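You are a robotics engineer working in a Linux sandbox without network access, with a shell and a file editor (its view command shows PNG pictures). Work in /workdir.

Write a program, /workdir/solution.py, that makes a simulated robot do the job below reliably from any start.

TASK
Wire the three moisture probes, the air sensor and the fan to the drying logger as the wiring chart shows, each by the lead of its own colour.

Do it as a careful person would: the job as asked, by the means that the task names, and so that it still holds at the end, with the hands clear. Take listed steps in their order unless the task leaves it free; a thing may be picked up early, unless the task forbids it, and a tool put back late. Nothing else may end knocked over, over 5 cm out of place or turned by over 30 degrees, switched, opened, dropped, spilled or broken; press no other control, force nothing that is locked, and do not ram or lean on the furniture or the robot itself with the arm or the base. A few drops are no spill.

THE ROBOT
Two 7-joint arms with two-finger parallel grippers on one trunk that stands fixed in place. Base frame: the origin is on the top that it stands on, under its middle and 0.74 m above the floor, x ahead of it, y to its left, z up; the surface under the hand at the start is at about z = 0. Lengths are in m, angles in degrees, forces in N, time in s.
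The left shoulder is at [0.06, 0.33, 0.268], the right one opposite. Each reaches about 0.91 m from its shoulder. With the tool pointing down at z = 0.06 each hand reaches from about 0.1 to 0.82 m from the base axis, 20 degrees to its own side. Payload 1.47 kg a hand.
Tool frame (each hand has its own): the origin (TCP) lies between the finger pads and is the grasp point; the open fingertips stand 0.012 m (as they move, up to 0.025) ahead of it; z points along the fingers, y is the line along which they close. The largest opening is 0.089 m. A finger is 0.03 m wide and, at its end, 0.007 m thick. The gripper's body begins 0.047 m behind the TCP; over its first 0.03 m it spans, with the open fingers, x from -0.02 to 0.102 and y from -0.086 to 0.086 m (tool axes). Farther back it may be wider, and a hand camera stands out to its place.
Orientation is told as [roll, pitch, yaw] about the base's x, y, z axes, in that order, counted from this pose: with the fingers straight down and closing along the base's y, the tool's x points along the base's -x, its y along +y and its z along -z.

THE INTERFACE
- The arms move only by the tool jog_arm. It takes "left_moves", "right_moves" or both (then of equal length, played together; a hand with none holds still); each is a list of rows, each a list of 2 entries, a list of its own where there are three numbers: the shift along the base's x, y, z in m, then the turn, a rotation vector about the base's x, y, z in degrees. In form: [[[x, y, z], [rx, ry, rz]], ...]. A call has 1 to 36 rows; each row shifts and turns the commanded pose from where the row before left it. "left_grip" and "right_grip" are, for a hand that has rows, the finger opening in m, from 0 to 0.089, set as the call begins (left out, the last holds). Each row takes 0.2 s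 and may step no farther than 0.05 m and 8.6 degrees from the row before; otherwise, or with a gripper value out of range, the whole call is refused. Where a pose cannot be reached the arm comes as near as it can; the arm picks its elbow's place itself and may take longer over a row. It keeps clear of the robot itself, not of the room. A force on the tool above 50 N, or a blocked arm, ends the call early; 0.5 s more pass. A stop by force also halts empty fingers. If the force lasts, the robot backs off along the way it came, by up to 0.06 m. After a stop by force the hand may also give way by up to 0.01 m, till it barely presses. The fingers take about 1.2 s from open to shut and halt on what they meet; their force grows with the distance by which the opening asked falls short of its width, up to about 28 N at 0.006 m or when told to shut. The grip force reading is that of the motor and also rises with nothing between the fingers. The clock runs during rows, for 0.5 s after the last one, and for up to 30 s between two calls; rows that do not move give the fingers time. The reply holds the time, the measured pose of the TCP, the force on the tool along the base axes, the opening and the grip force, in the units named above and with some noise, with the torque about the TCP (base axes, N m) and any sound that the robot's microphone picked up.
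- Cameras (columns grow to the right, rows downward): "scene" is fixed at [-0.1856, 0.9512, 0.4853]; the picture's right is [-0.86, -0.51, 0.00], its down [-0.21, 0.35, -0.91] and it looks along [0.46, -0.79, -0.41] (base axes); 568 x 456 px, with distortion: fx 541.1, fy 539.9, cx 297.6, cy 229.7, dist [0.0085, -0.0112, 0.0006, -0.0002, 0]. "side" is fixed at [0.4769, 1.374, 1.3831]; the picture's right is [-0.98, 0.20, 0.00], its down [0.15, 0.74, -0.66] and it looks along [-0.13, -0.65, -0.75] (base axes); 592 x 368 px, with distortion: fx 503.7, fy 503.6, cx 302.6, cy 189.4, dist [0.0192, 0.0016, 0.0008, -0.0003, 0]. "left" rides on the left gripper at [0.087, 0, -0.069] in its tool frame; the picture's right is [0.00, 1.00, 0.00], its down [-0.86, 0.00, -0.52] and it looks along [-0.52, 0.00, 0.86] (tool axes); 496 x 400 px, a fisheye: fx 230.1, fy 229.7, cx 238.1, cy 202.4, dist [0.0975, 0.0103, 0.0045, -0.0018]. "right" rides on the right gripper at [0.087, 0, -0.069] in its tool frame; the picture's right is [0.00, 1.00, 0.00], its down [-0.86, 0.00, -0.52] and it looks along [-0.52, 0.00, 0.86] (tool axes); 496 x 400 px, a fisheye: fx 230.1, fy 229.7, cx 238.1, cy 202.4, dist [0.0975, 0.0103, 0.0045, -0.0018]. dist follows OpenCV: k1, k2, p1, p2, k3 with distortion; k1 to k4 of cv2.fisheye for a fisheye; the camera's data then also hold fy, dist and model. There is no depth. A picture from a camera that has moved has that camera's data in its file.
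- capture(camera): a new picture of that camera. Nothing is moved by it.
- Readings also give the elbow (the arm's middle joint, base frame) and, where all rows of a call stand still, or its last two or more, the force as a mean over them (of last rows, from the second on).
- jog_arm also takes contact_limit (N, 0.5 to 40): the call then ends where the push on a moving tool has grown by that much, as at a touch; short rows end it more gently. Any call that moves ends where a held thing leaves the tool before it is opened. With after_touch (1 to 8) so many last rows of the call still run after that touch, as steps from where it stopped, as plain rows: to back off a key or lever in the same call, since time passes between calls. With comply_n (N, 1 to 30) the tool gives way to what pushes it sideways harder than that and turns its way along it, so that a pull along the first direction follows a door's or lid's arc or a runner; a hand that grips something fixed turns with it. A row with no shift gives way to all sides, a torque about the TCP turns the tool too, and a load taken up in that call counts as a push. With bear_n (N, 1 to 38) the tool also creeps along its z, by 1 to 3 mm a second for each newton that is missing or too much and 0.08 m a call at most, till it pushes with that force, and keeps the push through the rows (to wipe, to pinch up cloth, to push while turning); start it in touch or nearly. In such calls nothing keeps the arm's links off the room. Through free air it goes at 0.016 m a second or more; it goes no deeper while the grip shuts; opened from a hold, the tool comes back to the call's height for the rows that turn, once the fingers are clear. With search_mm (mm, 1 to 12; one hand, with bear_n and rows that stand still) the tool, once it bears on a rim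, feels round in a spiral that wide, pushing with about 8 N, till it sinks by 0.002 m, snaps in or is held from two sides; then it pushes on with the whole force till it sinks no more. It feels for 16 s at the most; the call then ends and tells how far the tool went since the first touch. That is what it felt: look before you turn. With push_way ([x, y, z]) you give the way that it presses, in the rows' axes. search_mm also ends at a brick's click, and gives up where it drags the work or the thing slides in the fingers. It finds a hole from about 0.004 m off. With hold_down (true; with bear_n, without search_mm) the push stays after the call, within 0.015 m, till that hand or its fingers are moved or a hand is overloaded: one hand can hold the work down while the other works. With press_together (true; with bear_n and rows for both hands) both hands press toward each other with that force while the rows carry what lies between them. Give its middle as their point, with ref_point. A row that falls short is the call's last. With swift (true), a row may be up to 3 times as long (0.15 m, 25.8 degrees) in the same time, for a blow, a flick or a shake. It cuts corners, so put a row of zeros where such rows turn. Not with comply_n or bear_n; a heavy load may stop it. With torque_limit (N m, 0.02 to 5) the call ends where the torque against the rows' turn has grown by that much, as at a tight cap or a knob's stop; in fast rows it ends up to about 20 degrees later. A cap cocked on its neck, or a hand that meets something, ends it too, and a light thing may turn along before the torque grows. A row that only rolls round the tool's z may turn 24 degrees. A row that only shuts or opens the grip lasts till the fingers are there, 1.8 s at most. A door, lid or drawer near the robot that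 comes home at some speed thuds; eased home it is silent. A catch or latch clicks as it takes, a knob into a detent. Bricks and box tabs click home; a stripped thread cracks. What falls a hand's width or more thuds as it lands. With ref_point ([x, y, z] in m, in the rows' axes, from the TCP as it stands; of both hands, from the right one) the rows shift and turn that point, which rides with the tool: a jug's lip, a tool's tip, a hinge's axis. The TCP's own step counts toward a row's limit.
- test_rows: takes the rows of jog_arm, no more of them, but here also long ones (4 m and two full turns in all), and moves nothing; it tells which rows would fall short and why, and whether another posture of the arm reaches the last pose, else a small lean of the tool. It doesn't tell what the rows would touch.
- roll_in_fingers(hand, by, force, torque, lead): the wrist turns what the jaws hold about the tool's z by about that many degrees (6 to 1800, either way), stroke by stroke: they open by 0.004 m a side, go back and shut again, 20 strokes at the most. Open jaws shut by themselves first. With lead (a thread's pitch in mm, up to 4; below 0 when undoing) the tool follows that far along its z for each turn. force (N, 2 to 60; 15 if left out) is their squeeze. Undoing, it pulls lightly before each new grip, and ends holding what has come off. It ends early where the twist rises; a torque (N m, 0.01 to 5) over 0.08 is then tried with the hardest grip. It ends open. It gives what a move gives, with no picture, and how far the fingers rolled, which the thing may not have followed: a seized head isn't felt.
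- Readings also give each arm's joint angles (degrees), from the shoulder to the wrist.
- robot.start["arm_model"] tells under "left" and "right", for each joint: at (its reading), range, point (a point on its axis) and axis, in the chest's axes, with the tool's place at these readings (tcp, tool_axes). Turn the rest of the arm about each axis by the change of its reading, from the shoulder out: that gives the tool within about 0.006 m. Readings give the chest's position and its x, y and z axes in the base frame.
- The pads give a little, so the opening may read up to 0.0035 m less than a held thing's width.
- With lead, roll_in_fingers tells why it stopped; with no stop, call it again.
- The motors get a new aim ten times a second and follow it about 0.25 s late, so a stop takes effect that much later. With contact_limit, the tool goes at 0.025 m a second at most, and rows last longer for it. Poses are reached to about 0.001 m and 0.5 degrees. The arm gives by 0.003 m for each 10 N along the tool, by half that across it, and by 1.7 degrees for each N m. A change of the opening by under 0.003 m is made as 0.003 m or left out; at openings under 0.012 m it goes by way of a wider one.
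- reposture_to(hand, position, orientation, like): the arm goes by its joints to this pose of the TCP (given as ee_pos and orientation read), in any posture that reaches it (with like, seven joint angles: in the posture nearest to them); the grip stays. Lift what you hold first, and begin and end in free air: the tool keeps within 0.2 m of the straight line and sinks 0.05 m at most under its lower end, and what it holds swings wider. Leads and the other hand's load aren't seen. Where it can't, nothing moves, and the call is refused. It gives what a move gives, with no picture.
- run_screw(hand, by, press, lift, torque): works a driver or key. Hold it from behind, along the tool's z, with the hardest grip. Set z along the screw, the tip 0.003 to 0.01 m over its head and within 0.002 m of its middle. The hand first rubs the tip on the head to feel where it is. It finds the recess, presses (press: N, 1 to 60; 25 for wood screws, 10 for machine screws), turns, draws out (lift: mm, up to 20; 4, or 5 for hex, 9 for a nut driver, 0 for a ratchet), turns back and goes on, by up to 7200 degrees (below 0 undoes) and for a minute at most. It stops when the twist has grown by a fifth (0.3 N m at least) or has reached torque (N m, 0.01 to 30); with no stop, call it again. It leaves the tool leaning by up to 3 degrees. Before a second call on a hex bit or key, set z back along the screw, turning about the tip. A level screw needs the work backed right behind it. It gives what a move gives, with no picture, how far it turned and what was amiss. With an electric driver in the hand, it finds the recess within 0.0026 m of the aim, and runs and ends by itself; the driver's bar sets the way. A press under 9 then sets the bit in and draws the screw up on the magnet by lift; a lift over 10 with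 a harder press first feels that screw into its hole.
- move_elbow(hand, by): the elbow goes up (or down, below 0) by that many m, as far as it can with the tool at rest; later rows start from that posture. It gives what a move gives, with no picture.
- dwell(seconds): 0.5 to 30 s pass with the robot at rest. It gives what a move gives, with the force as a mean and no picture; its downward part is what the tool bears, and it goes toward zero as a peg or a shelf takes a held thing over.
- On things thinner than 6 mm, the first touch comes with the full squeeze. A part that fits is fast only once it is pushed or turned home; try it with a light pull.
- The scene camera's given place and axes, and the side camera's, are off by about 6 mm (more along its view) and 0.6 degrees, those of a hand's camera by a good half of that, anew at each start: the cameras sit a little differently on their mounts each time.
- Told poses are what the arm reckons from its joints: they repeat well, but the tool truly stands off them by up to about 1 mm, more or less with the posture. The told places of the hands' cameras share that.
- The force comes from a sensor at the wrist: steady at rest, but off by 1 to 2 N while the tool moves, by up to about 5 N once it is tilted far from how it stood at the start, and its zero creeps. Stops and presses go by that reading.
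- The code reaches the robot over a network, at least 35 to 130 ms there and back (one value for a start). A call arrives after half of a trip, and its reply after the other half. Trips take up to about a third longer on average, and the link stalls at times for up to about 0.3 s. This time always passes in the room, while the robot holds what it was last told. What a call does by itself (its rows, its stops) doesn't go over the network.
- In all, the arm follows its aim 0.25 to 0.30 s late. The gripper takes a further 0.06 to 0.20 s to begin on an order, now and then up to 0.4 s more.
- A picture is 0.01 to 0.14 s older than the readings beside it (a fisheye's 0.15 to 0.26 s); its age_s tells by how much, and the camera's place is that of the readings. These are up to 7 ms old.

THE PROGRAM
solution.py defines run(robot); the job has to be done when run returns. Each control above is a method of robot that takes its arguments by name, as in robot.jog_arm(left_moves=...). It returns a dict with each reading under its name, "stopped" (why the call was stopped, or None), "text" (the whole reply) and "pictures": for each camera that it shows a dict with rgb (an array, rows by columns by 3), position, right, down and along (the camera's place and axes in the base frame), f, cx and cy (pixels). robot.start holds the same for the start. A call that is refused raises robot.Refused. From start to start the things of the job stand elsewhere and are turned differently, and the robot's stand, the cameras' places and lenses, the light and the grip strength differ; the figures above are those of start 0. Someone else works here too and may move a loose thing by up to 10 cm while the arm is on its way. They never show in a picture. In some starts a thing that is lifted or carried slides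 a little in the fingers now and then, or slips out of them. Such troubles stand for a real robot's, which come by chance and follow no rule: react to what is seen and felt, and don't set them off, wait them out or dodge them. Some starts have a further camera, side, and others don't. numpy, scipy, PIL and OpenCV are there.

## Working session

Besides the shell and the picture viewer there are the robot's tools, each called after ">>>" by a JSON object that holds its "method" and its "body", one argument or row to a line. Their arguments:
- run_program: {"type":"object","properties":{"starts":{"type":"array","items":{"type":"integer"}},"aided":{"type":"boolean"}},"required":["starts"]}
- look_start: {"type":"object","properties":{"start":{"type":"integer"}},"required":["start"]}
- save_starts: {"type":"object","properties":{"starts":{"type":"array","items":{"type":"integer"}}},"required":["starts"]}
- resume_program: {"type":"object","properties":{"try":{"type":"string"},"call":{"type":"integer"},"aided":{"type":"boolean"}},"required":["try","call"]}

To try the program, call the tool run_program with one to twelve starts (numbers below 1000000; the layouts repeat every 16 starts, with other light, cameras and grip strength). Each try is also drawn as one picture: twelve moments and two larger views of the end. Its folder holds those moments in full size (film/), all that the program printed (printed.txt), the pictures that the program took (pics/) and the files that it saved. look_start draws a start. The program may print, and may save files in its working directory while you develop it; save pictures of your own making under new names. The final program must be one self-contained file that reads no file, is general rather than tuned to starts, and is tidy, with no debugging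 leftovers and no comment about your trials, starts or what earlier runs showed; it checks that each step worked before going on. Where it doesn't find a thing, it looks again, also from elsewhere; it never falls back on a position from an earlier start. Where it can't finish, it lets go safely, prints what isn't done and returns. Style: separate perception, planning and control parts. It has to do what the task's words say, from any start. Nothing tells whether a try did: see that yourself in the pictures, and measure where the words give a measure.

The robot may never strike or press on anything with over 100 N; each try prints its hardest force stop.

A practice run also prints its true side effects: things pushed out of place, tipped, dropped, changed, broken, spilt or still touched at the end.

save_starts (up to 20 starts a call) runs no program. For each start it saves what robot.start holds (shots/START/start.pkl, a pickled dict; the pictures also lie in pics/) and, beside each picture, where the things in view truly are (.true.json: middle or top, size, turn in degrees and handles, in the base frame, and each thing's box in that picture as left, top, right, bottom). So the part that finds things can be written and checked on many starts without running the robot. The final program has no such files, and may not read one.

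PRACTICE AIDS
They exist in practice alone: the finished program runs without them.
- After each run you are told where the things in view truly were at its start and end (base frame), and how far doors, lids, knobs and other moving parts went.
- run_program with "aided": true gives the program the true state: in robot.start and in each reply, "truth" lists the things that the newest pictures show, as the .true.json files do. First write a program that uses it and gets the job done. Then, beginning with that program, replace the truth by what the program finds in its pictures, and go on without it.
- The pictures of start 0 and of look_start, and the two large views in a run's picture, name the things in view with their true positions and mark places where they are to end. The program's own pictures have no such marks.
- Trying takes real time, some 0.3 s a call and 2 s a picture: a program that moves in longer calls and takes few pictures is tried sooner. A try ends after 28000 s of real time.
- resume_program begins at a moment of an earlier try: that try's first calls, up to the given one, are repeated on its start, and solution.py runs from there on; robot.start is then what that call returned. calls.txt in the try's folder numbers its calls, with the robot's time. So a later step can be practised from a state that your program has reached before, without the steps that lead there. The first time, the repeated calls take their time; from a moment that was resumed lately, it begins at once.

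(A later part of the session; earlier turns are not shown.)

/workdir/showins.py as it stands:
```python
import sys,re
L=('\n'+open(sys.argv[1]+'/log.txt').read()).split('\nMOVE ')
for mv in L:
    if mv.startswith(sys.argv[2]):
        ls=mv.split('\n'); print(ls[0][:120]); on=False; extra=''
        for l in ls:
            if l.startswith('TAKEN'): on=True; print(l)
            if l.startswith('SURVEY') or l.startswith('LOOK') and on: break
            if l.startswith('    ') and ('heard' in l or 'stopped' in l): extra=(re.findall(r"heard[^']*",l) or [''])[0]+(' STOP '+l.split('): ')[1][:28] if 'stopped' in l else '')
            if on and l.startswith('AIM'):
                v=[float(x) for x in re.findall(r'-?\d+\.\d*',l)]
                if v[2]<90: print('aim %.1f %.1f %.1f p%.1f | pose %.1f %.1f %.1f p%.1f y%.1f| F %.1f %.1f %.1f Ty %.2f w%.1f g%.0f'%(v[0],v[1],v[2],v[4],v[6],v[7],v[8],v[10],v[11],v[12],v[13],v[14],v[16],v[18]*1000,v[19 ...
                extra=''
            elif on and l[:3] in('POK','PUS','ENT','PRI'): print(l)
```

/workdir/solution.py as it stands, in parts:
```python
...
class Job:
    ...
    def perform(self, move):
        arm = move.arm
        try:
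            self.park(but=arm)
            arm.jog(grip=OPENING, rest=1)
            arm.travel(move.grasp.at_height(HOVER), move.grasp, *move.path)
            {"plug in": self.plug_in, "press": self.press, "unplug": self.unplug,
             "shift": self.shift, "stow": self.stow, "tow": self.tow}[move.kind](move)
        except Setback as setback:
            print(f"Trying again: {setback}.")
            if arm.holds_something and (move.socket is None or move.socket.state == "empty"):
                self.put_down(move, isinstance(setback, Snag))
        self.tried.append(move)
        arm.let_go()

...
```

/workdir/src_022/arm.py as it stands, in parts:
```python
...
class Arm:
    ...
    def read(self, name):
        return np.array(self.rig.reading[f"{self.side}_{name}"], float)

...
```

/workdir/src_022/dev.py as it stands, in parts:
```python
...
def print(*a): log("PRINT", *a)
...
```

>>> {"method": "run_program", "body": {
  "starts": [1014,237,148,1024,1025,1026,1027,1028,1029,1030,1031,1032]
}}

```text
start 1014: the program ran to its end; ended at 3040 s after 1527 calls; force stops 0; side effects: none; picture: runs/040_start1014/film.png
truly, at the start (base frame, m): blue lead middle [0.231, 0.387, 0.003]; blue plug middle [0.336, 0.442, 0.007], turned -94.0 degrees; blue plug middle [0.326, 0.316, 0.007], turned -94.0 degrees; white lead middle [0.231, 0.152, 0.003]; white plug middle [0.307, 0.241, 0.007], turned -72.0 degrees; white plug middle [0.345, 0.121, 0.007], turned -72.0 degrees; red lead middle [0.202, 0.012, 0.003]; red plug middle [0.304, 0.074, 0.007], turned -87.0 degrees; red plug middle [0.3, -0.052, 0.007], turned -93.0 degrees; black lead middle [0.274, -0.104, 0.003]; black plug middle [0.337, -0.013, 0.007], turned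 -70.0 degrees; black plug middle [0.381, -0.131, 0.007], turned -69.0 degrees; yellow lead middle [0.283, -0.288, 0.003]; yellow plug middle [0.397, -0.255, 0.007], turned -106.0 degrees; yellow plug middle [0.361, -0.376, 0.007], turned -106.0 degrees; wiring chart middle [0.655, -0.139, 0.169], turned -93.0 degrees
truly, at the end (base frame, m): blue lead middle [0.304, 0.149, 0.032]; blue plug middle [0.395, 0.285, 0.045], turned -90.0 degrees; blue plug middle [0.395, 0.088, 0.045], turned 90.0 degrees; white lead middle [0.289, -0.121, 0.029]; white plug middle [0.395, -0.2, 0.045], turned -90.0 degrees; white plug middle [0.395, -0.044, 0.045], turned -90.0 degrees; red lead middle [0.294, 0.22, 0.02]; red plug middle [0.395, 0.044, 0.045], turned -90.0 degrees; red plug middle [0.395, 0.38, 0.045], turned 90.0 degrees; black lead middle [0.289, -0.199, 0.021]; black plug middle [0.384, -0.088, 0.045], turned 90.0 degrees; black plug middle [0.385, -0.32, 0.045], turned -90.0 degrees; yellow lead middle [0.298, 0.122, 0.029]; yellow plug middle [0.395, 0.19, 0.045], turned 90.0 degrees; yellow plug middle [0.395, 0.0, 0.045], turned -90.0 degrees

start 237: the program ran to its end; ended at 2081 s after 1019 calls; force stops 0; side effects: none; picture: runs/040_start237/film.png
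truly, at the start (base frame, m): blue lead middle [0.121, 0.486, 0.003]; blue plug middle [0.178, 0.59, 0.007], turned -61.0 degrees; blue plug middle [0.239, 0.479, 0.007], turned -61.0 degrees; white lead middle [0.239, 0.371, 0.003]; white plug middle [0.345, 0.423, 0.007], turned -96.0 degrees; white plug middle [0.333, 0.298, 0.007], turned -96.0 degrees; red lead middle [0.238, 0.195, 0.003]; red plug middle [0.338, 0.26, 0.007], turned -89.0 degrees; red plug middle [0.34, 0.134, 0.007], turned -89.0 degrees; black lead middle [0.157, 0.066, 0.003]; black plug middle [0.219, 0.156, 0.007], turned -69.0 degrees; black plug middle [0.263, 0.039, 0.007], turned -69.0 degrees; yellow lead middle [0.229, -0.182, 0.003]; yellow plug middle [0.303, -0.09, 0.007], turned -71.0 degrees; yellow plug middle [0.344, -0.209, 0.007], turned -71.0 degrees; wiring chart middle [0.649, 0.106, 0.169], turned -83.0 degrees
truly, at the end (base frame, m): blue lead middle [0.305, 0.354, 0.026]; blue plug middle [0.395, 0.485, 0.045], turned -90.0 degrees; blue plug middle [0.395, 0.288, 0.045], turned 90.0 degrees; white lead middle [0.271, 0.054, 0.055]; white plug middle [0.395, 0.0, 0.045], turned 90.0 degrees; white plug middle [0.395, 0.156, 0.045], turned -90.0 degrees; red lead middle [0.277, 0.421, 0.022]; red plug middle [0.395, 0.244, 0.045], turned -90.0 degrees; red plug middle [0.395, 0.58, 0.045], turned 90.0 degrees; black lead middle [0.29, -0.006, 0.021]; black plug middle [0.385, -0.12, 0.045], turned 90.0 degrees; black plug middle [0.385, 0.112, 0.045], turned -90.0 degrees; yellow lead middle [0.3, 0.324, 0.033]; yellow plug middle [0.395, 0.39, 0.045], turned 90.0 degrees; yellow plug middle [0.395, 0.2, 0.045], turned -90.0 degrees

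start 148: the program ran to its end; ended at 2158 s after 1073 calls; force stops 0; side effects: none; picture: runs/040_start148/film.png
truly, at the start (base frame, m): blue lead middle [0.262, 0.417, 0.003]; blue plug middle [0.377, 0.445, 0.007], turned -108.0 degrees; blue plug middle [0.338, 0.326, 0.007], turned -108.0 degrees; white lead middle [0.189, 0.172, 0.003]; white plug middle [0.291, 0.231, 0.007], turned -92.0 degrees; white plug middle [0.287, 0.105, 0.007], turned -92.0 degrees; red lead middle [0.232, 0.016, 0.003]; red plug middle [0.335, 0.066, 0.007], turned -96.0 degrees; red plug middle [0.328, -0.057, 0.007], turned -98.0 degrees; black lead middle [0.228, -0.042, 0.003]; black plug middle [0.319, 0.021, 0.007], turned -88.0 degrees; black plug middle [0.316, -0.104, 0.007], turned -91.0 degrees; yellow lead middle [0.206, -0.19, 0.003]; yellow plug middle [0.324, -0.181, 0.007], turned -118.0 degrees; yellow plug middle [0.265, -0.292, 0.007], turned -118.0 degrees; wiring chart middle [0.621, -0.082, 0.169], turned -106.0 degrees
truly, at the end (base frame, m): blue lead middle [0.289, 0.185, 0.023]; blue plug middle [0.395, 0.285, 0.045], turned -90.0 degrees; blue plug middle [0.395, 0.088, 0.045], turned -90.0 degrees; white lead middle [0.29, -0.118, 0.025]; white plug middle [0.395, -0.044, 0.045], turned -90.0 degrees; white plug middle [0.395, -0.2, 0.045], turned -90.0 degrees; red lead middle [0.294, 0.246, 0.031]; red plug middle [0.395, 0.38, 0.045], turned 90.0 degrees; red plug middle [0.395, 0.044, 0.045], turned -90.0 degrees; black lead middle [0.29, -0.205, 0.021]; black plug middle [0.385, -0.32, 0.045], turned 90.0 degrees; black plug middle [0.385, -0.088, 0.045], turned -90.0 degrees; yellow lead middle [0.286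, 0.088, 0.022]; yellow plug middle [0.395, 0.0, 0.045], turned -90.0 degrees; yellow plug middle [0.395, 0.19, 0.045], turned -90.0 degrees

start 1024: the program ran to its end; ended at 2230 s after 1076 calls; force stops 0; side effects: none; picture: runs/040_start1024/film.png
truly, at the start (base frame, m): blue lead middle [0.164, 0.521, 0.003]; blue plug middle [0.256, 0.596, 0.007], turned -83.0 degrees; blue plug middle [0.271, 0.471, 0.007], turned -83.0 degrees; white lead middle [0.226, 0.359, 0.003]; white plug middle [0.319, 0.432, 0.007], turned -84.0 degrees; white plug middle [0.332, 0.306, 0.007], turned -84.0 degrees; red lead middle [0.214, 0.202, 0.003]; red plug middle [0.316, 0.263, 0.007], turned -91.0 degrees; red plug middle [0.312, 0.137, 0.007], turned -91.0 degrees; black lead middle [0.147, 0.05, 0.003]; black plug middle [0.235, 0.115, 0.007], turned -89.0 degrees; black plug middle [0.238, -0.011, 0.007], turned -89.0 degrees; yellow lead middle [0.352, -0.121, 0.003]; yellow plug middle [0.474, -0.076, 0.007], turned -108.0 degrees; yellow plug middle [0.436, -0.196, 0.007], turned -108.0 degrees; wiring chart middle [0.67, 0.048, 0.169], turned -88.0 degrees
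truly, at the end (base frame, m): blue lead middle [0.294, 0.353, 0.031]; blue plug middle [0.395, 0.485, 0.045], turned -90.0 degrees; blue plug middle [0.395, 0.288, 0.045], turned 90.0 degrees; white lead middle [0.269, 0.063, 0.044]; white plug middle [0.395, 0.156, 0.045], turned -90.0 degrees; white plug middle [0.395, 0.0, 0.045], turned -90.0 degrees; red lead middle [0.281, 0.403, 0.034]; red plug middle [0.395, 0.244, 0.045], turned -90.0 degrees; red plug middle [0.395, 0.58, 0.045], turned -90.0 degrees; black lead middle [0.297, -0.006, 0.014]; black plug middle [0.385, 0.112, 0.045], turned -90.0 degrees; black plug middle [0.385, -0.12, 0.044], turned -90.0 degrees; yellow lead middle [0.299, 0.321, 0.025]; yellow plug middle [0.395, 0.39, 0.045], turned 90.0 degrees; yellow plug middle [0.395, 0.2, 0.045], turned 90.0 degrees

start 1025: the program ran to its end; ended at 2223 s after 1084 calls; force stops 0; side effects: none; picture: runs/040_start1025/film.png
truly, at the start (base frame, m): blue lead middle [0.256, 0.405, 0.003]; blue plug middle [0.365, 0.45, 0.007], turned -100.0 degrees; blue plug middle [0.344, 0.326, 0.007], turned -100.0 degrees; white lead middle [0.187, 0.192, 0.003]; white plug middle [0.296, 0.237, 0.007], turned -100.0 degrees; white plug middle [0.275, 0.113, 0.007], turned -100.0 degrees; red lead middle [0.252, -0.052, 0.004]; red plug middle [0.35, -0.028, 0.007], turned -96.0 degrees; red plug middle [0.337, -0.154, 0.007], turned -96.0 degrees; black lead middle [0.197, -0.14, 0.003]; black plug middle [0.3, -0.103, 0.007], turned -105.0 degrees; black plug middle [0.267, -0.225, 0.007], turned -105.0 degrees; yellow lead middle [0.231, -0.345, 0.003]; yellow plug middle [0.337, -0.292, 0.007], turned -96.0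 degrees; yellow plug middle [0.324, -0.418, 0.007], turned -96.0 degrees; wiring chart middle [0.647, -0.097, 0.169], turned -89.0 degrees
truly, at the end (base frame, m): blue lead middle [0.291, 0.199, 0.022]; blue plug middle [0.395, 0.088, 0.045], turned 90.0 degrees; blue plug middle [0.395, 0.285, 0.045], turned -90.0 degrees; white lead middle [0.294, -0.139, 0.022]; white plug middle [0.395, -0.2, 0.045], turned -90.0 degrees; white plug middle [0.395, -0.044, 0.045], turned -90.0 degrees; red lead middle [0.283, 0.208, 0.023]; red plug middle [0.395, 0.044, 0.045], turned -90.0 degrees; red plug middle [0.395, 0.38, 0.045], turned -90.0 degrees; black lead middle [0.294, -0.206, 0.014]; black plug middle [0.385, -0.088, 0.045], turned -90.0 degrees; black plug middle [0.385, -0.32, 0.044], turned -89.0 degrees; yellow lead middle [0.288, 0.115, 0.03]; yellow plug middle [0.395, 0.0, 0.045], turned -90.0 degrees; yellow plug middle [0.395, 0.19, 0.045], turned -90.0 degrees

start 1026: the program ran to its end; ended at 2422 s after 1281 calls; force stops 0; side effects: none; picture: runs/040_start1026/film.png
truly, at the start (base frame, m): blue lead middle [0.164, 0.027, 0.003]; blue plug middle [0.256, 0.102, 0.007], turned -83.0 degrees; blue plug middle [0.271, -0.023, 0.007], turned -83.0 degrees; white lead middle [0.187, -0.145, 0.003]; white plug middle [0.284, -0.077, 0.007], turned -87.0 degrees; white plug middle [0.291, -0.202, 0.007], turned -87.0 degrees; red lead middle [0.208, -0.303, 0.003]; red plug middle [0.306, -0.236, 0.007], turned -88.0 degrees; red plug middle [0.31, -0.362, 0.007], turned -88.0 degrees; black lead middle [0.213, -0.511, 0.005]; black plug middle [0.279, -0.424, 0.007], turned -71.0 degrees; black plug middle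 [0.32, -0.543, 0.008], turned -73.0 degrees; yellow lead middle [0.219, -0.609, 0.003]; yellow plug middle [0.337, -0.609, 0.007], turned -124.0 degrees; yellow plug middle [0.27, -0.717, 0.007], turned -123.0 degrees; wiring chart middle [0.638, -0.453, 0.169], turned -99.0 degrees
truly, at the end (base frame, m): blue lead middle [0.295, -0.113, 0.014]; blue plug middle [0.395, -0.015, 0.045], turned -90.0 degrees; blue plug middle [0.395, -0.212, 0.045], turned -90.0 degrees; white lead middle [0.289, -0.412, 0.022]; white plug middle [0.395, -0.5, 0.045], turned 90.0 degrees; white plug middle [0.395, -0.344, 0.045], turned -90.0 degrees; red lead middle [0.288, -0.09, 0.02]; red plug middle [0.395, 0.08, 0.045], turned -90.0 degrees; red plug middle [0.395, -0.256, 0.045], turned -90.0 degrees; black lead middle [0.289, -0.509, 0.022]; black plug middle [0.385, -0.62, 0.045], turned 90.0 degrees; black plug middle [0.385, -0.388, 0.045], turned -90.0 degrees; yellow lead middle [0.307, -0.163, 0.032]; yellow plug middle [0.395, -0.11, 0.045], turned -90.0 degrees; yellow plug middle [0.395, -0.3, 0.045], turned -90.0 degrees

start 1027: the program ran to its end; ended at 2244 s after 1140 calls; force stops 0; side effects: none; picture: runs/040_start1027/film.png
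truly, at the start (base frame, m): blue lead middle [0.21, 0.203, 0.003]; blue plug middle [0.284, 0.295, 0.007], turned -71.0 degrees; blue plug middle [0.326, 0.176, 0.007], turned -71.0 degrees; white lead middle [0.251, 0.058, 0.003]; white plug middle [0.349, 0.124, 0.007], turned -88.0 degrees; white plug middle [0.353, -0.002, 0.007], turned -88.0 degrees; red lead middle [0.189, -0.093, 0.003]; red plug middle [0.294, -0.039, 0.007], turned -95.0 degrees; red plug middle [0.283, -0.165, 0.007], turned -95.0 degrees; black lead middle [0.244, -0.211, 0.004]; black plug middle [0.352, -0.12, 0.007], turned -120.0 degrees; black plug middle [0.28, -0.3, 0.007], turned -161.0 degrees; yellow lead middle [0.165, -0.469, 0.003]; yellow plug middle [0.265, -0.406, 0.007], turned -90.0 degrees; yellow plug middle [0.265, -0.532, 0.007], turned -90.0 degrees; wiring chart middle [0.619, -0.297, 0.169], turned -99.0 degrees
truly, at the end (base frame, m): blue lead middle [0.289, 0.091, 0.02]; blue plug middle [0.395, -0.012, 0.045], turned 90.0 degrees; blue plug middle [0.395, 0.185, 0.045], turned -90.0 degrees; white lead middle [0.291, -0.236, 0.032]; white plug middle [0.395, -0.3, 0.045], turned -90.0 degrees; white plug middle [0.395, -0.144, 0.045], turned -90.0 degrees; red lead middle [0.29, 0.115, 0.036]; red plug middle [0.395, 0.28, 0.045], turned -90.0 degrees; red plug middle [0.395, -0.056, 0.045], turned -90.0 degrees; black lead middle [0.32, -0.275, 0.026]; black plug middle [0.385, -0.188, 0.045], turned -90.0 degrees; black plug middle [0.385, -0.42, 0.045], turned 90.0 degrees; yellow lead middle [0.271, -0.02, 0.021]; yellow plug middle [0.395, -0.1, 0.045], turned 90.0 degrees; yellow plug middle [0.395, 0.09, 0.045], turned 90.0 degrees

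start 1028: the program ran to its end; ended at 2508 s after 1271 calls; force stops 0; side effects: none; picture: runs/040_start1028/film.png
truly, at the start (base frame, m): blue lead middle [0.262, 0.417, 0.003]; blue plug middle [0.377, 0.445, 0.007], turned -108.0 degrees; blue plug middle [0.338, 0.326, 0.007], turned -108.0 degrees; white lead middle [0.189, 0.172, 0.003]; white plug middle [0.291, 0.231, 0.007], turned -92.0 degrees; white plug middle [0.287, 0.105, 0.007], turned -92.0 degrees; red lead middle [0.232, 0.016, 0.003]; red plug middle [0.335, 0.066, 0.007], turned -96.0 degrees; red plug middle [0.328, -0.058, 0.007], turned -98.0 degrees; black lead middle [0.228, -0.042, 0.003]; black plug middle [0.319, 0.021, 0.007], turned -88.0 degrees; black plug middle [0.316, -0.104, 0.007], turned -91.0 degrees; yellow lead middle [0.206, -0.19, 0.003]; yellow plug middle [0.324, -0.181, 0.007], turned -118.0 degrees; yellow plug middle [0.265, -0.292, 0.007], turned -118.0 degrees; wiring chart middle [0.621, -0.082, 0.169], turned -106.0 degrees
truly, at the end (base frame, m): blue lead middle [0.288, 0.185, 0.023]; blue plug middle [0.395, 0.285, 0.045], turned -90.0 degrees; blue plug middle [0.395, 0.088, 0.045], turned -90.0 degrees; white lead middle [0.27, -0.132, 0.025]; white plug middle [0.395, -0.044, 0.045], turned -90.0 degrees; white plug middle [0.395, -0.2, 0.045], turned -91.0 degrees; red lead middle [0.292, 0.243, 0.03]; red plug middle [0.395, 0.38, 0.045], turned 90.0 degrees; red plug middle [0.395, 0.044, 0.045], turned -90.0 degrees; black lead middle [0.29, -0.198, 0.021]; black plug middle [0.385, -0.32, 0.045], turned 90.0 degrees; black plug middle [0.385, -0.088, 0.045], turned -90.0 degrees; yellow lead middle [0.288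, 0.08, 0.021]; yellow plug middle [0.395, 0.0, 0.045], turned -90.0 degrees; yellow plug middle [0.395, 0.19, 0.045], turned -90.0 degrees

start 1029: the program ran to its end; ended at 2031 s after 1057 calls; force stops 0; side effects: none; picture: runs/040_start1029/film.png
truly, at the start (base frame, m): blue lead middle [0.244, 0.072, 0.003]; blue plug middle [0.327, 0.156, 0.007], turned -77.0 degrees; blue plug middle [0.356, 0.033, 0.007], turned -77.0 degrees; white lead middle [0.223, -0.127, 0.003]; white plug middle [0.319, -0.058, 0.007], turned -86.0 degrees; white plug middle [0.328, -0.184, 0.007], turned -86.0 degrees; red lead middle [0.243, -0.312, 0.003]; red plug middle [0.336, -0.236, 0.007], turned -83.0 degrees; red plug middle [0.349, -0.36, 0.007], turned -83.0 degrees; black lead middle [0.203, -0.448, 0.004]; black plug middle [0.301, -0.408, 0.007], turned -103.0 degrees; black plug middle [0.276, -0.529, 0.007], turned -103.0 degrees; yellow lead middle [0.158, -0.628, 0.003]; yellow plug middle [0.264, -0.576, 0.007], turned -96.0 degrees; yellow plug middle [0.251, -0.701, 0.007], turned -96.0 degrees
truly, at the end (base frame, m): blue lead middle [0.303, -0.148, 0.031]; blue plug middle [0.395, -0.015, 0.045], turned -90.0 degrees; blue plug middle [0.395, -0.212, 0.045], turned 90.0 degrees; white lead middle [0.299, -0.449, 0.029]; white plug middle [0.395, -0.344, 0.045], turned -90.0 degrees; white plug middle [0.395, -0.5, 0.045], turned 90.0 degrees; red lead middle [0.294, -0.079, 0.019]; red plug middle [0.395, -0.256, 0.045], turned -90.0 degrees; red plug middle [0.395, 0.08, 0.045], turned 90.0 degrees; black lead middle [0.29, -0.508, 0.02]; black plug middle [0.385, -0.62, 0.045], turned 90.0 degrees; black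 plug middle [0.385, -0.388, 0.045], turned -90.0 degrees; yellow lead middle [0.297, -0.176, 0.029]; yellow plug middle [0.395, -0.11, 0.045], turned 90.0 degrees; yellow plug middle [0.395, -0.3, 0.045], turned -90.0 degrees

start 1030: the program ran to its end; ended at 5642 s after 2892 calls; force stops 0; side effects: none; picture: runs/040_start1030/film.png
truly, at the start (base frame, m): blue lead middle [0.231, 0.387, 0.003]; blue plug middle [0.336, 0.442, 0.007], turned -94.0 degrees; blue plug middle [0.326, 0.316, 0.007], turned -94.0 degrees; white lead middle [0.231, 0.152, 0.003]; white plug middle [0.307, 0.241, 0.007], turned -72.0 degrees; white plug middle [0.345, 0.121, 0.007], turned -72.0 degrees; red lead middle [0.202, 0.012, 0.003]; red plug middle [0.304, 0.074, 0.007], turned -87.0 degrees; red plug middle [0.3, -0.052, 0.007], turned -93.0 degrees; black lead middle [0.274, -0.104, 0.003]; black plug middle [0.337, -0.013, 0.007], turned -70.0 degrees; black plug middle [0.381, -0.131, 0.007], turned -69.0 degrees; yellow lead middle [0.283, -0.288, 0.003]; yellow plug middle [0.397, -0.255, 0.007], turned -106.0 degrees; yellow plug middle [0.361, -0.376, 0.007], turned -106.0 degrees; wiring chart middle [0.655, -0.139, 0.169], turned -93.0 degrees
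truly, at the end (base frame, m): blue lead middle [0.304, 0.15, 0.031]; blue plug middle [0.395, 0.285, 0.045], turned -90.0 degrees; blue plug middle [0.395, 0.088, 0.045], turned 90.0 degrees; white lead middle [0.287, -0.099, 0.034]; white plug middle [0.395, -0.2, 0.045], turned -90.0 degrees; white plug middle [0.395, -0.044, 0.045], turned -90.0 degrees; red lead middle [0.294, 0.222, 0.019]; red plug middle [0.395, 0.044, 0.045], turned -90.0 degrees; red plug middle [0.395, 0.38, 0.045], turned 90.0 degrees; black lead middle [0.28, -0.188, 0.032]; black plug middle [0.332, -0.258, 0.007], turned 122.0 degrees; black plug middle [0.385, -0.088, 0.045], turned 90.0 degrees; yellow lead middle [0.298, 0.123, 0.028]; yellow plug middle [0.395, 0.19, 0.045], turned 90.0 degrees; yellow plug middle [0.395, 0.0, 0.045], turned -90.0 degrees

start 1031: the program ran to its end; ended at 2226 s after 1113 calls; force stops 0; side effects: none; picture: runs/040_start1031/film.png
truly, at the start (base frame, m): blue lead middle [0.114, 0.533, 0.003]; blue plug middle [0.219, 0.588, 0.007], turned -95.0 degrees; blue plug middle [0.209, 0.462, 0.007], turned -95.0 degrees; white lead middle [0.225, 0.393, 0.003]; white plug middle [0.344, 0.436, 0.007], turned -112.0 degrees; white plug middle [0.297, 0.319, 0.007], turned -112.0 degrees; red lead middle [0.216, 0.204, 0.003]; red plug middle [0.321, 0.252, 0.007], turned -92.0 degrees; red plug middle [0.312, 0.136, 0.007], turned -98.0 degrees; black lead middle [0.213, 0.109, 0.003]; black plug middle [0.309, 0.156, 0.007], turned -104.0 degrees; black plug middle [0.299, 0.034, 0.007], turned -95.0 degrees; yellow lead middle [0.255, -0.139, 0.003]; yellow plug middle [0.348, -0.066, 0.007], turned -84.0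 degrees; yellow plug middle [0.361, -0.191, 0.007], turned -84.0 degrees; wiring chart middle [0.666, 0.047, 0.169], turned -93.0 degrees
truly, at the end (base frame, m): blue lead middle [0.302, 0.354, 0.022]; blue plug middle [0.395, 0.485, 0.045], turned -90.0 degrees; blue plug middle [0.395, 0.288, 0.045], turned 90.0 degrees; white lead middle [0.272, 0.067, 0.056]; white plug middle [0.395, 0.0, 0.045], turned 90.0 degrees; white plug middle [0.395, 0.156, 0.045], turned -90.0 degrees; red lead middle [0.291, 0.402, 0.029]; red plug middle [0.395, 0.244, 0.045], turned -90.0 degrees; red plug middle [0.395, 0.58, 0.045], turned -90.0 degrees; black lead middle [0.296, -0.006, 0.015]; black plug middle [0.385, 0.112, 0.045], turned -90.0 degrees; black plug middle [0.385, -0.12, 0.045], turned -90.0 degrees; yellow lead middle [0.287, 0.313, 0.03]; yellow plug middle [0.395, 0.2, 0.045], turned -90.0 degrees; yellow plug middle [0.395, 0.39, 0.045], turned -90.0 degrees

start 1032: the program ran to its end; ended at 2018 s after 994 calls; force stops 0; side effects: none; picture: runs/040_start1032/film.png
truly, at the start (base frame, m): blue lead middle [0.244, 0.402, 0.003]; blue plug middle [0.348, 0.457, 0.007], turned -94.0 degrees; blue plug middle [0.339, 0.331, 0.007], turned -94.0 degrees; white lead middle [0.216, 0.168, 0.003]; white plug middle [0.301, 0.25, 0.007], turned -78.0 degrees; white plug middle [0.327, 0.127, 0.007], turned -78.0 degrees; red lead middle [0.236, 0.008, 0.003]; red plug middle [0.331, 0.078, 0.007], turned -86.0 degrees; red plug middle [0.341, -0.048, 0.007], turned -86.0 degrees; black lead middle [0.167, -0.124, 0.003]; black plug middle [0.239, -0.042, 0.007], turned -76.0 degrees; black plug middle [0.269,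 -0.164, 0.007], turned -76.0 degrees; yellow lead middle [0.224, -0.363, 0.003]; yellow plug middle [0.336, -0.322, 0.007], turned -102.0 degrees; yellow plug middle [0.309, -0.446, 0.007], turned -102.0 degrees; wiring chart middle [0.625, -0.117, 0.169], turned -86.0 degrees
truly, at the end (base frame, m): blue lead middle [0.303, 0.152, 0.032]; blue plug middle [0.395, 0.285, 0.045], turned -90.0 degrees; blue plug middle [0.395, 0.088, 0.045], turned 90.0 degrees; white lead middle [0.292, -0.143, 0.034]; white plug middle [0.395, -0.2, 0.045], turned -90.0 degrees; white plug middle [0.395, -0.044, 0.045], turned -90.0 degrees; red lead middle [0.293, 0.222, 0.02]; red plug middle [0.395, 0.044, 0.045], turned -90.0 degrees; red plug middle [0.395, 0.38, 0.045], turned 90.0 degrees; black lead middle [0.3, -0.235, 0.024]; black plug middle [0.385, -0.088, 0.045], turned -90.0 degrees; black plug middle [0.385, -0.32, 0.045], turned 90.0 degrees; yellow lead middle [0.298, 0.124, 0.029]; yellow plug middle [0.395, 0.19, 0.045], turned 90.0 degrees; yellow plug middle [0.395, 0.0, 0.045], turned -90.0 degrees
```

```bash
cd /workdir && cp final_022.py solution.py && grep "^MOVE\|^PRINT\|^CLOSE\|^TAKEN\|^PUSHED\|^ENTERED" runs/040_start1030/log.txt | sed -E 's/array//; s/ +/ /g' | cut -c1-135 | awk '/^MOVE/{printf "\n%s",$0;next}{printf " | %s",$0}' | sed -E 's/\(24.0, 0.012\)//g; s/\(24.0, 0.0325\)//g; s/\(34.0, -0.012499999999999997\)/R/g; s/Trying again: //g' | grep -n black | cut -c1-400; cat runs/040_start1030/printed.txt | tail -3
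```

```text
2:MOVE 213.8 stow black right lean 0.0 at [ 0.3333 -0.0154 0.026 ] to None hang [ 0.3591 -0.4605 0.68 ] | CLOSE black [ 0.3386 -0.013 0.0073] 20.0 0.94 0 | TAKEN -0.2 0.0145
11:MOVE 1839.2 plug in black right lean 0.0 at [ 0.3146 -0.4662 0.026 ] to ('logger', ([ 0.3996, -0.0887, 0.0451])) hang [ 0.3396 -0.2305  | CLOSE black [ 0.3201 -0.4669 0.0073] -10.0 0.91 0 | TAKEN -0.0 0.0145 | ENTERED black 3.9 | PUSHED black True  12.1 [-25. -1.4 3.2]
12:MOVE 2020.0 plug in black right lean 22.0 at [ 0.2716 -0.2184 0.0298] to ('black', ([ 0.4001, -0.3206, 0.0448])) [ 0.3433 -0.3205 0.067 | CLOSE black [ 0.2916 -0.2139 0.0073] 12.0 0.84 0 | TAKEN 0.0 0.014 | ENTERED black 4.6 | PUSHED black False  4.4 [-25.4 -0.7 2.1] | PUSHED black False R -11.6 [0.1 0.3 0.1]
13:MOVE 2173.5 plug in black right lean 22.0 at [ 0.3623 -0.322 0.0298] to ('black', ([ 0.4001, -0.3206, 0.0448])) [ 0.3433 -0.3205 0.0673 | CLOSE black [ 0.3684 -0.3221 0.0073] -6.0 0.72 0 | TAKEN 0.1 0.0145 | ENTERED black 3.9 | PUSHED black False  5.0 [-24.5 0.6 -1.9] | PUSHED black False R -11.0 [ 0.6 -0.7 -0.2]
14:MOVE 2482.0 unplug black right lean 0.0 at [ 0.3806 -0.0887 0.0638] to ('logger', ([ 0.3996, -0.0887, 0.0451])) [ 0.2059 -0.0602 0.026 
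15:MOVE 2580.7 shift black right lean 0.0 at [ 0.2076 -0.0613 0.026 ] to None [ 0.2559 -0.1003 0.026 ] | CLOSE black [ 0.2139 -0.0592 0.0073] 16.0 0.91 0 | TAKEN -0.1 0.0145
16:MOVE 2670.8 plug in black right lean 0.0 at [ 0.2529 -0.1013 0.026 ] to ('logger', ([ 0.3996, -0.0887, 0.0451])) hang [ 0.3396 -0.2305  | CLOSE black [ 0.2589 -0.1013 0.0073] 0.0 0.92 0 | TAKEN -0.0 0.014 | ENTERED black 4.3 | PUSHED black True  12.2 [-24.2 -0.6 1.4]
17:MOVE 2860.4 shift black right lean 0.0 at [ 0.2872 -0.2089 0.026 ] to None [ 0.2955 -0.2604 0.026 ] | CLOSE black [ 0.2931 -0.2069 0.0073] 14.0 0.85 1 | TAKEN 1.9 0.014
18:MOVE 2961.3 plug in black right lean 22.0 at [ 0.2832 -0.2614 0.0298] to ('black', ([ 0.4001, -0.3206, 0.0448])) [ 0.3433 -0.3205 0.067 | CLOSE black [ 0.3035 -0.2624 0.0073] 0.0 0.84 0 | TAKEN -0.1 0.0145 | ENTERED black 4.3 | PUSHED black False  4.4 [-25.6 -0.9 4.4] | PUSHED black False R -11.3 [-0.3 0.1 0. ]
19:MOVE 3096.3 plug in black left lean 22.0 at [ 0.3622 -0.3203 0.0298] to ('black', ([ 0.4001, -0.3206, 0.0448])) [ 0.3433 -0.3205 0.0673 | CLOSE black [ 0.3624 -0.3206 0.0073] -4.0 0.66 0 | TAKEN 0.2 0.014 | PRINT the black plug did not find its socket.
20:MOVE 3513.5 tow black right lean 0.0 at [ 0.3072 -0.3132 0.0255] to None [ 0.2396 -0.2303 0.04 ]
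21:MOVE 3619.2 shift black left lean 0.0 at [ 0.3037 -0.2295 0.026 ] to None [ 0.196 -0.0502 0.026 ] | CLOSE black [ 0.3081 -0.2279 0.0073] 16.0 0.95 0 | TAKEN 0.3 0.014
22:MOVE 3715.8 unplug black left lean 0.0 at [ 0.3806 -0.0887 0.0638] to ('logger', ([ 0.3996, -0.0887, 0.0451])) [ 0.2559 -0.1003 0.026 ]
23:MOVE 3799.9 shift black right lean 0.0 at [ 0.2684 -0.1023 0.026 ] to None [ 0.2956 -0.2304 0.026 ] | CLOSE black [ 0.2724 -0.1058 0.0073] -32.0 0.9 0 | TAKEN -0.1 0.014
24:MOVE 3892.2 plug in black right lean 0.0 at [ 0.2912 -0.2273 0.026 ] to ('logger', ([ 0.3996, -0.0887, 0.0451])) hang [ 0.3396 -0.2305  | CLOSE black [ 0.2961 -0.2284 0.0073] -14.0 0.92 0 | TAKEN 0.1 0.0145 | ENTERED black 4.1 | PUSHED black True  12.6 [-26. -0.4 1.8]
25:MOVE 4076.4 tow black left lean 0.0 at [ 0.2272 -0.1655 0.0255] to None [ 0.1899 -0.0902 0.04 ]
26:MOVE 4161.6 plug in black right lean 22.0 at [ 0.2386 -0.1826 0.0298] to ('black', ([ 0.4001, -0.3206, 0.0448])) [ 0.3433 -0.3205 0.067 | CLOSE black [ 0.2507 -0.1868 0.0073] -20.0 0.83 0 | TAKEN 0.2 0.0145 | PRINT the right hand was held up.
27:MOVE 4256.1 shift black left lean 0.0 at [ 0.247 -0.1848 0.026 ] to None [ 0.2956 -0.2304 0.026 ] | CLOSE black [ 0.2512 -0.1868 0.0073] -22.0 0.92 0 | TAKEN 0.5 0.014 | PRINT the left hand was held up.
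28:MOVE 4335.6 plug in black left lean 22.0 at [ 0.2408 -0.1834 0.0298] to ('black', ([ 0.4001, -0.3206, 0.0448])) [ 0.3433 -0.3205 0.0673 | CLOSE black [ 0.2517 -0.1858 0.0073] -16.0 0.82 0 | TAKEN 0.4 0.0145 | PRINT the left hand was held up.
29:MOVE 4428.6 tow black right lean 0.0 at [ 0.1952 -0.0879 0.0255] to None [ 0.2298 -0.1203 0.04 ]
30:MOVE 4520.1 shift black right lean 0.0 at [ 0.3077 -0.187 0.026 ] to None [ 0.2955 -0.2504 0.026 ] | CLOSE black [ 0.3132 -0.188 0.0073] -4.0 0.93 1 | TAKEN -0.0 0.014 | PRINT the right hand was held up.
31:MOVE 4618.4 tow black left lean 0.0 at [ 0.2254 -0.1164 0.0255] to None [ 0.1698 -0.1101 0.04 ]
32:MOVE 4710.0 tow black right lean 0.0 at [ 0.2025 -0.1252 0.0255] to None [ 0.2396 -0.2303 0.04 ]
33:MOVE 4818.1 unplug black right lean 0.0 at [ 0.3806 -0.0887 0.0638] to ('logger', ([ 0.3996, -0.0887, 0.0451])) [ 0.1859 -0.0902 0.026 
34:MOVE 4916.7 plug in black right lean 0.0 at [ 0.1854 -0.0886 0.026 ] to ('logger', ([ 0.3996, -0.0887, 0.0451])) hang [ 0.3396 -0.2305  | CLOSE black [ 0.1904 -0.0887 0.0073] 6.0 0.91 0 | TAKEN -0.0 0.014 | ENTERED black 4.2 | PUSHED black True  12.1 [-26.8 -1. 4. ]
35:MOVE 5095.9 shift black left lean 0.0 at [ 0.2758 -0.1989 0.026 ] to None [ 0.1959 -0.1002 0.026 ] | CLOSE black [ 0.2806 -0.1963 0.0073] 16.0 0.96 0 | TAKEN 0.3 0.0145
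36:MOVE 5183.5 shift black left lean 0.0 at [ 0.1944 -0.0989 0.026 ] to None [ 0.2659 -0.1003 0.026 ] | CLOSE black [ 0.1994 -0.0992 0.0073] 2.0 0.86 1 | TAKEN 4.0 0.0145
37:MOVE 5267.6 tow black left lean 0.0 at [ 0.175 -0.0894 0.0255] to None [ 0.1899 -0.0802 0.04 ]
38:MOVE 5364.8 plug in black right lean 22.0 at [ 0.2561 -0.1092 0.0298] to ('black', ([ 0.4001, -0.3206, 0.0448])) [ 0.3433 -0.3205 0.067 | CLOSE black [ 0.2723 -0.1084 0.0073] 2.0 0.86 0 | PRINT something lies under the fingers at the black plug.
39:MOVE 5433.2 shift black left lean 0.0 at [ 0.2646 -0.1021 0.026 ] to None [ 0.2856 -0.2104 0.026 ] | CLOSE black [ 0.2719 -0.0994 0.0073] 18.0 0.93 2 | TAKEN 3.8 0.014
40:MOVE 5510.8 plug in black left lean 22.0 at [ 0.2755 -0.2121 0.0298] to ('black', ([ 0.4001, -0.3206, 0.0448])) [ 0.3433 -0.3205 0.0673 | CLOSE black [ 0.2881 -0.2089 0.0073] 8.0 0.89 0 | PRINT the left arm fell short.
41:MOVE 5575.3 tow black right lean 0.0 at [ 0.2033 -0.1483 0.0255] to None [ 0.2396 -0.2303 0.04 ] | PRINT Not wired: the black lead(s).
```

```bash
cd /workdir && for t in 2020.0 2173.5 2961.3; do python3 showins.py runs/040_start1030 "$t" | cut -c1-112 | awk '/PUSHED black False \(24/{print; exit} {print}' | tail -17; echo; done;  python3 showins.py runs/040_start1030 "1839.2" | cut -c1-112 | awk '/PUSHED black/{print; exit} {print}' | tail -18
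```

```text
aim 373.1 -320.7 68.1 p-22.2 | pose 368.1 -320.3 67.1 p-21.3 y-0.3| F -10.2 -1.3 2.0 Ty 0.06 w14.0 g28 
aim 373.0 -320.9 68.6 p-22.4 | pose 368.0 -320.4 67.1 p-21.6 y-0.2| F -8.7 -1.1 -1.3 Ty 0.06 w14.0 g28 
aim 374.9 -320.9 68.0 p-22.6 | pose 368.0 -320.3 67.0 p-21.5 y-0.4| F -13.9 -2.9 2.9 Ty 0.02 w14.0 g28 
aim 374.8 -321.6 68.8 p-22.8 | pose 368.0 -320.3 66.9 p-21.7 y-0.1| F -13.1 -1.0 0.3 Ty 0.11 w14.0 g28 
aim 376.8 -321.7 68.9 p-23.0 | pose 368.0 -320.6 67.0 p-21.6 y0.5| F -15.8 -1.4 2.2 Ty 0.10 w14.0 g29 
aim 376.7 -321.8 69.5 p-23.2 | pose 368.0 -320.5 66.9 p-21.8 y0.2| F -14.0 0.4 -1.3 Ty 0.17 w14.0 g28 
aim 376.6 -321.2 69.0 p-23.3 | pose 367.9 -320.4 66.8 p-22.0 y0.0| F -15.0 -1.6 1.1 Ty 0.14 w14.0 g28 
aim 378.7 -321.4 69.4 p-23.2 | pose 368.0 -320.4 67.0 p-21.6 y-0.0| F -17.6 -1.4 0.7 Ty 0.18 w14.0 g28 
aim 380.6 -321.5 69.4 p-23.4 | pose 368.0 -320.1 67.0 p-21.6 y-0.3| F -22.2 -1.4 2.8 Ty 0.20 w14.0 g28 
aim 380.5 -321.7 70.2 p-23.7 | pose 368.0 -320.3 66.9 p-21.7 y-0.3| F -20.5 -1.0 -0.5 Ty 0.27 w14.0 g28 
aim 382.1 -321.8 69.9 p-23.8 | pose 367.6 -320.6 66.6 p-22.0 y0.0| F -24.8 -0.8 3.5 Ty 0.23 w14.0 g27 
aim 382.0 -321.7 71.3 p-23.9 | pose 367.7 -320.7 66.7 p-21.8 y0.1| F -21.6 0.1 -1.5 Ty 0.34 w14.0 g28 
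aim 382.0 -321.2 70.8 p-24.0 | pose 367.6 -320.2 66.5 p-22.1 y-0.3| F -23.8 -1.4 0.1 Ty 0.33 w14.0 g28 
aim 382.9 -321.6 71.1 p-23.9 | pose 367.7 -320.5 66.7 p-21.9 y-0.3| F -23.4 -0.8 -1.1 Ty 0.36 w14.0 g28 
aim 383.8 -321.5 70.8 p-24.0 | pose 367.7 -320.6 66.7 p-21.8 y-0.1| F -24.8 -1.3 -0.6 Ty 0.38 w14.0 g28 
aim 384.3 -321.7 70.6 p-24.1 | pose 367.7 -320.5 66.6 p-21.9 y-0.1| F -26.5 -1.7 2.1 Ty 0.30 w14.0 g27 
PUSHED black False (24.0, 0.012) 4.4 [-25.4  -0.7   2.1]

aim 381.6 -323.2 69.8 p-24.6 | pose 368.0 -321.6 64.1 p-22.5 y-0.3| F -23.0 -1.3 -3.3 Ty 0.29 w14.5 g28 
aim 381.6 -323.3 69.8 p-24.6 | pose 368.0 -321.6 64.1 p-22.5 y-0.3| F -23.0 -1.3 -3.3 Ty 0.29 w14.5 g28 
aim 381.6 -323.4 69.8 p-24.7 | pose 368.1 -321.6 64.1 p-22.5 y-0.3| F -23.0 -1.3 -3.4 Ty 0.30 w14.5 g28 
aim 381.6 -323.5 69.8 p-24.7 | pose 368.1 -321.6 64.1 p-22.5 y-0.3| F -23.0 -1.3 -3.4 Ty 0.29 w14.5 g28 
aim 381.6 -323.6 69.8 p-24.8 | pose 368.1 -321.6 64.1 p-22.5 y-0.3| F -23.0 -1.3 -3.3 Ty 0.29 w14.5 g29 
aim 381.5 -323.7 69.8 p-24.9 | pose 368.1 -321.6 64.1 p-22.5 y-0.3| F -23.0 -1.3 -3.3 Ty 0.31 w14.5 g28 
aim 381.5 -323.8 69.8 p-24.9 | pose 368.1 -321.8 64.0 p-22.6 y0.1| F -23.8 0.1 -2.3 Ty 0.33 w14.5 g28 
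aim 381.5 -323.2 70.3 p-24.8 | pose 368.1 -321.8 64.0 p-22.6 y0.1| F -21.9 -0.7 -4.8 Ty 0.38 w14.5 g28 
aim 381.6 -322.9 70.0 p-24.7 | pose 368.1 -321.7 64.0 p-22.6 y-0.2| F -21.9 -0.6 -4.9 Ty 0.37 w14.5 g28 
aim 381.6 -322.7 69.6 p-24.6 | pose 368.0 -321.7 63.9 p-22.7 y-0.2| F -23.2 -1.2 -2.4 Ty 0.32 w14.5 g28 
aim 381.6 -322.7 70.2 p-24.5 | pose 368.1 -321.6 64.3 p-22.4 y-0.5| F -21.6 -0.6 -4.8 Ty 0.38 w14.5 g29 
aim 381.6 -322.6 69.6 p-24.5 | pose 368.1 -321.5 64.2 p-22.7 y-0.2| F -21.9 -2.9 -4.2 Ty 0.33 w14.5 g28 
aim 381.7 -323.3 69.2 p-24.4 | pose 368.1 -321.6 64.2 p-22.6 y-0.2| F -22.8 -1.3 -3.3 Ty 0.34 w14.5 g28 
aim 381.7 -323.4 69.2 p-24.4 | pose 368.1 -321.6 64.2 p-22.6 y-0.2| F -22.9 -1.3 -3.3 Ty 0.34 w14.5 g28 
aim 381.7 -323.5 69.2 p-24.3 | pose 368.3 -321.9 64.5 p-22.2 y-0.2| F -24.4 -1.8 -0.2 Ty 0.30 w14.5 g28 
aim 382.3 -323.7 69.9 p-24.4 | pose 368.3 -321.8 64.5 p-22.2 y-0.5| F -25.3 -0.6 -1.6 Ty 0.33 w14.5 g28 
PUSHED black False (24.0, 0.012) 5.0 [-24.5   0.6  -1.9]

aim 367.1 -320.5 67.2 p-22.0 | pose 367.2 -320.3 67.2 p-22.0 y-0.4| F -0.7 -1.1 0.7 Ty -0.04 w14.0 g28 
aim 367.1 -320.5 67.2 p-22.0 | pose 367.1 -320.3 67.2 p-22.0 y-0.4| F -0.7 -1.0 0.6 Ty -0.04 w14.0 g28 
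aim 369.2 -320.7 67.2 p-22.0 | pose 367.6 -320.0 67.2 p-21.7 y-0.4| F -4.6 -1.5 1.3 Ty 0.01 w14.0 g28 
POKED black False (15.0, 0.0038) 4.3 [-3.8 -0.7  0.6]
ENTERED black 4.3
aim 369.2 -320.7 67.2 p-22.0 | pose 367.6 -320.0 67.2 p-21.7 y-0.4| F -4.6 -1.6 1.2 Ty 0.02 w14.0 g28 
aim 371.1 -321.0 67.4 p-22.1 | pose 367.7 -320.3 67.3 p-21.3 y0.2| F -8.2 -1.6 1.6 Ty 0.01 w14.0 g28 
aim 372.9 -321.3 67.5 p-22.5 | pose 367.7 -320.4 67.1 p-21.5 y0.0| F -10.1 -1.8 1.7 Ty 0.04 w14.0 g28 
aim 374.8 -321.6 67.6 p-22.8 | pose 367.6 -320.4 67.0 p-21.7 y0.0| F -14.6 -2.3 3.6 Ty 0.02 w14.0 g28 
aim 374.7 -322.0 68.4 p-23.1 | pose 367.6 -320.4 66.9 p-21.8 y0.1| F -13.1 -1.6 1.1 Ty 0.08 w14.0 g28 
aim 376.6 -322.2 68.4 p-23.4 | pose 367.7 -319.9 66.6 p-22.2 y-0.1| F -17.3 -1.1 3.2 Ty 0.11 w14.0 g28 
aim 376.6 -322.4 69.4 p-23.4 | pose 367.7 -320.0 66.7 p-22.1 y-0.0| F -16.7 0.3 1.1 Ty 0.19 w14.0 g28 
aim 378.5 -322.0 69.5 p-23.5 | pose 367.7 -320.2 66.7 p-22.0 y0.0| F -20.3 -1.4 2.6 Ty 0.17 w14.0 g28 
aim 378.5 -322.3 70.1 p-23.7 | pose 367.8 -320.2 66.8 p-22.0 y0.0| F -18.5 -0.9 -0.2 Ty 0.23 w14.0 g28 
aim 380.4 -322.2 69.7 p-23.9 | pose 367.8 -320.2 66.8 p-21.9 y0.0| F -20.3 -1.5 0.4 Ty 0.23 w14.0 g28 
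aim 381.9 -322.4 69.4 p-24.1 | pose 367.7 -320.0 66.7 p-22.2 y-0.4| F -26.4 -1.7 5.0 Ty 0.20 w14.0 g28 
PUSHED black False (24.0, 0.012) 4.4 [-25.6  -0.9   4.4]

aim 378.9 -88.7 64.0 p-0.3 | pose 375.0 -88.0 62.9 p0.1 y0.1| F -8.7 -0.7 2.6 Ty -0.03 w14.5 g28 
aim 378.9 -88.7 64.8 p-0.2 | pose 375.1 -88.0 62.9 p0.2 y0.1| F -7.8 -0.0 0.3 Ty 0.01 w14.5 g28 
aim 380.8 -88.4 64.7 p-0.3 | pose 376.7 -87.9 63.7 p0.2 y0.3| F -10.4 0.8 1.9 Ty -0.03 w14.5 g28 
aim 380.8 -87.7 65.2 p-0.4 | pose 376.7 -87.7 63.7 p0.2 y-0.1| F -9.7 -0.1 1.3 Ty 0.03 w14.5 g28 
aim 382.8 -87.5 65.5 p-0.5 | pose 377.2 -87.6 63.7 p0.4 y-0.1| F -12.9 -1.8 3.2 Ty 0.09 w14.5 g28 
aim 382.8 -87.9 66.5 p-0.6 | pose 377.2 -87.7 63.6 p0.2 y-0.1| F -10.8 1.4 -0.6 Ty 0.15 w14.5 g28 
aim 382.8 -87.1 66.2 p-0.5 | pose 377.4 -87.3 63.6 p0.2 y-0.3| F -12.6 -1.1 1.2 Ty 0.13 w14.5 g28 
aim 384.8 -87.3 66.6 p-0.5 | pose 377.7 -87.5 63.7 p0.3 y0.1| F -14.9 -0.6 1.8 Ty 0.15 w14.5 g28 
aim 384.8 -87.3 67.1 p-0.6 | pose 377.8 -87.5 63.7 p0.3 y0.0| F -13.6 -1.3 -0.2 Ty 0.20 w14.5 g28 
aim 386.8 -87.5 66.9 p-0.6 | pose 377.9 -87.9 64.1 p0.5 y0.1| F -17.6 -1.6 1.4 Ty 0.22 w14.5 g28 
aim 388.7 -87.8 67.2 p-0.7 | pose 378.4 -87.9 64.1 p0.6 y0.3| F -20.0 -0.8 2.0 Ty 0.26 w14.5 g28 
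aim 388.7 -87.8 67.7 p-0.9 | pose 378.8 -87.6 63.8 p0.4 y-0.2| F -20.5 -0.1 1.4 Ty 0.28 w14.5 g28 
aim 390.2 -87.6 68.1 p-1.0 | pose 378.9 -87.5 63.9 p0.6 y-0.2| F -21.8 -0.6 0.8 Ty 0.31 w14.5 g27 
aim 391.5 -87.7 68.2 p-1.2 | pose 379.1 -87.8 63.8 p0.4 y0.0| F -23.3 0.2 0.6 Ty 0.32 w14.5 g28 
aim 392.3 -87.3 68.2 p-1.3 | pose 383.0 -87.6 63.8 p0.2 y-0.2| F -18.2 -0.9 -0.6 Ty 0.25 w14.5 g28 heard: snap
aim 394.3 -87.4 67.9 p-1.3 | pose 383.0 -87.5 63.7 p0.1 y0.1| F -21.3 -0.5 0.7 Ty 0.37 w14.5 g28 
aim 395.8 -87.3 68.1 p-1.2 | pose 383.2 -87.6 63.8 p0.3 y0.1| F -26.0 -2.1 3.5 Ty 0.24 w14.5 g28 
PUSHED black True (24.0, 0.012) 12.1 [-25.   -1.4   3.2]
```

```bash
cd /workdir && python3 - <<'EOF'
import glob,re
for f in sorted(glob.glob('runs/0[234]*_start*/log.txt')):
    run=int(f[5:8])
    if run<24 or run in (35,36,37,38,39): continue
    out=[]
    for mv in open(f).read().split('\nMOVE ')[1:]:
        head=mv.split('\n')[0]
        if 'plug in black' not in head or 'ENTERED' not in mv: continue
        L=mv.split('ENTERED')[1].split('\n')
        peak=0; 
        for l in L:
            if l.startswith('    jog'):
                if 'snap' in l: break
                v=re.findall(r'-?\d+\.\d+',l); peak=max(peak,-float(v[7]))
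            if l.startswith('PUSHED'): break
        P=[l.split() for l in L if l.startswith('PUSHED')]
        d=re.search(r'\) (-?[\d.]+) ',' '.join(P[0])).group(1)
        out.append('%s%s %.0fN d%s%s'%(head.split()[4][0],re.search(r'lean (\d+)',head).group(1),peak,d,'' if P[0][2]=='True' else '!'+('R' if 'snap' in mv else 'X')))
    s=int(f.split('start')[1][:-8])
    if any('!' in o for o in out) or s%16==6: print(run,s,'L%d'%(s%16),' | '.join(out))
EOF
```

```text
29 146 L2 r0 25N d5.7!R | r22 25N d11.5!R
29 148 L4 r0 18N d11.1 | r22 22N d13.3!X | l0 18N d10.7 | r22 18N d11.3
29 237 L13 l0 21N d10.0 | r22 25N d12.0!X | l0 22N d9.4 | r22 23N d10.8
34 1014 L6 r0 22N d10.4 | r22 25N d7.6!X | r0 22N d10.8 | r22 15N d11.8
34 1023 L15 r0 10N d11.2 | r22 20N d12.6!R
40 1014 L6 r0 24N d11.4 | r22 26N d4.7!X | r22 26N d5.1!X | r14 7N d7.8!R | r22 23N d12.4
40 1025 L1 r0 9N d11.7 | r22 21N d12.7!R
40 1028 L4 r0 16N d10.6 | r22 19N d12.7!R
40 1030 L6 r0 23N d12.1 | r22 27N d4.4!X | r22 25N d5.0!X | r0 22N d12.2 | r22 26N d4.4!X | r0 20N d12.6 | r0 20N d12.1
```

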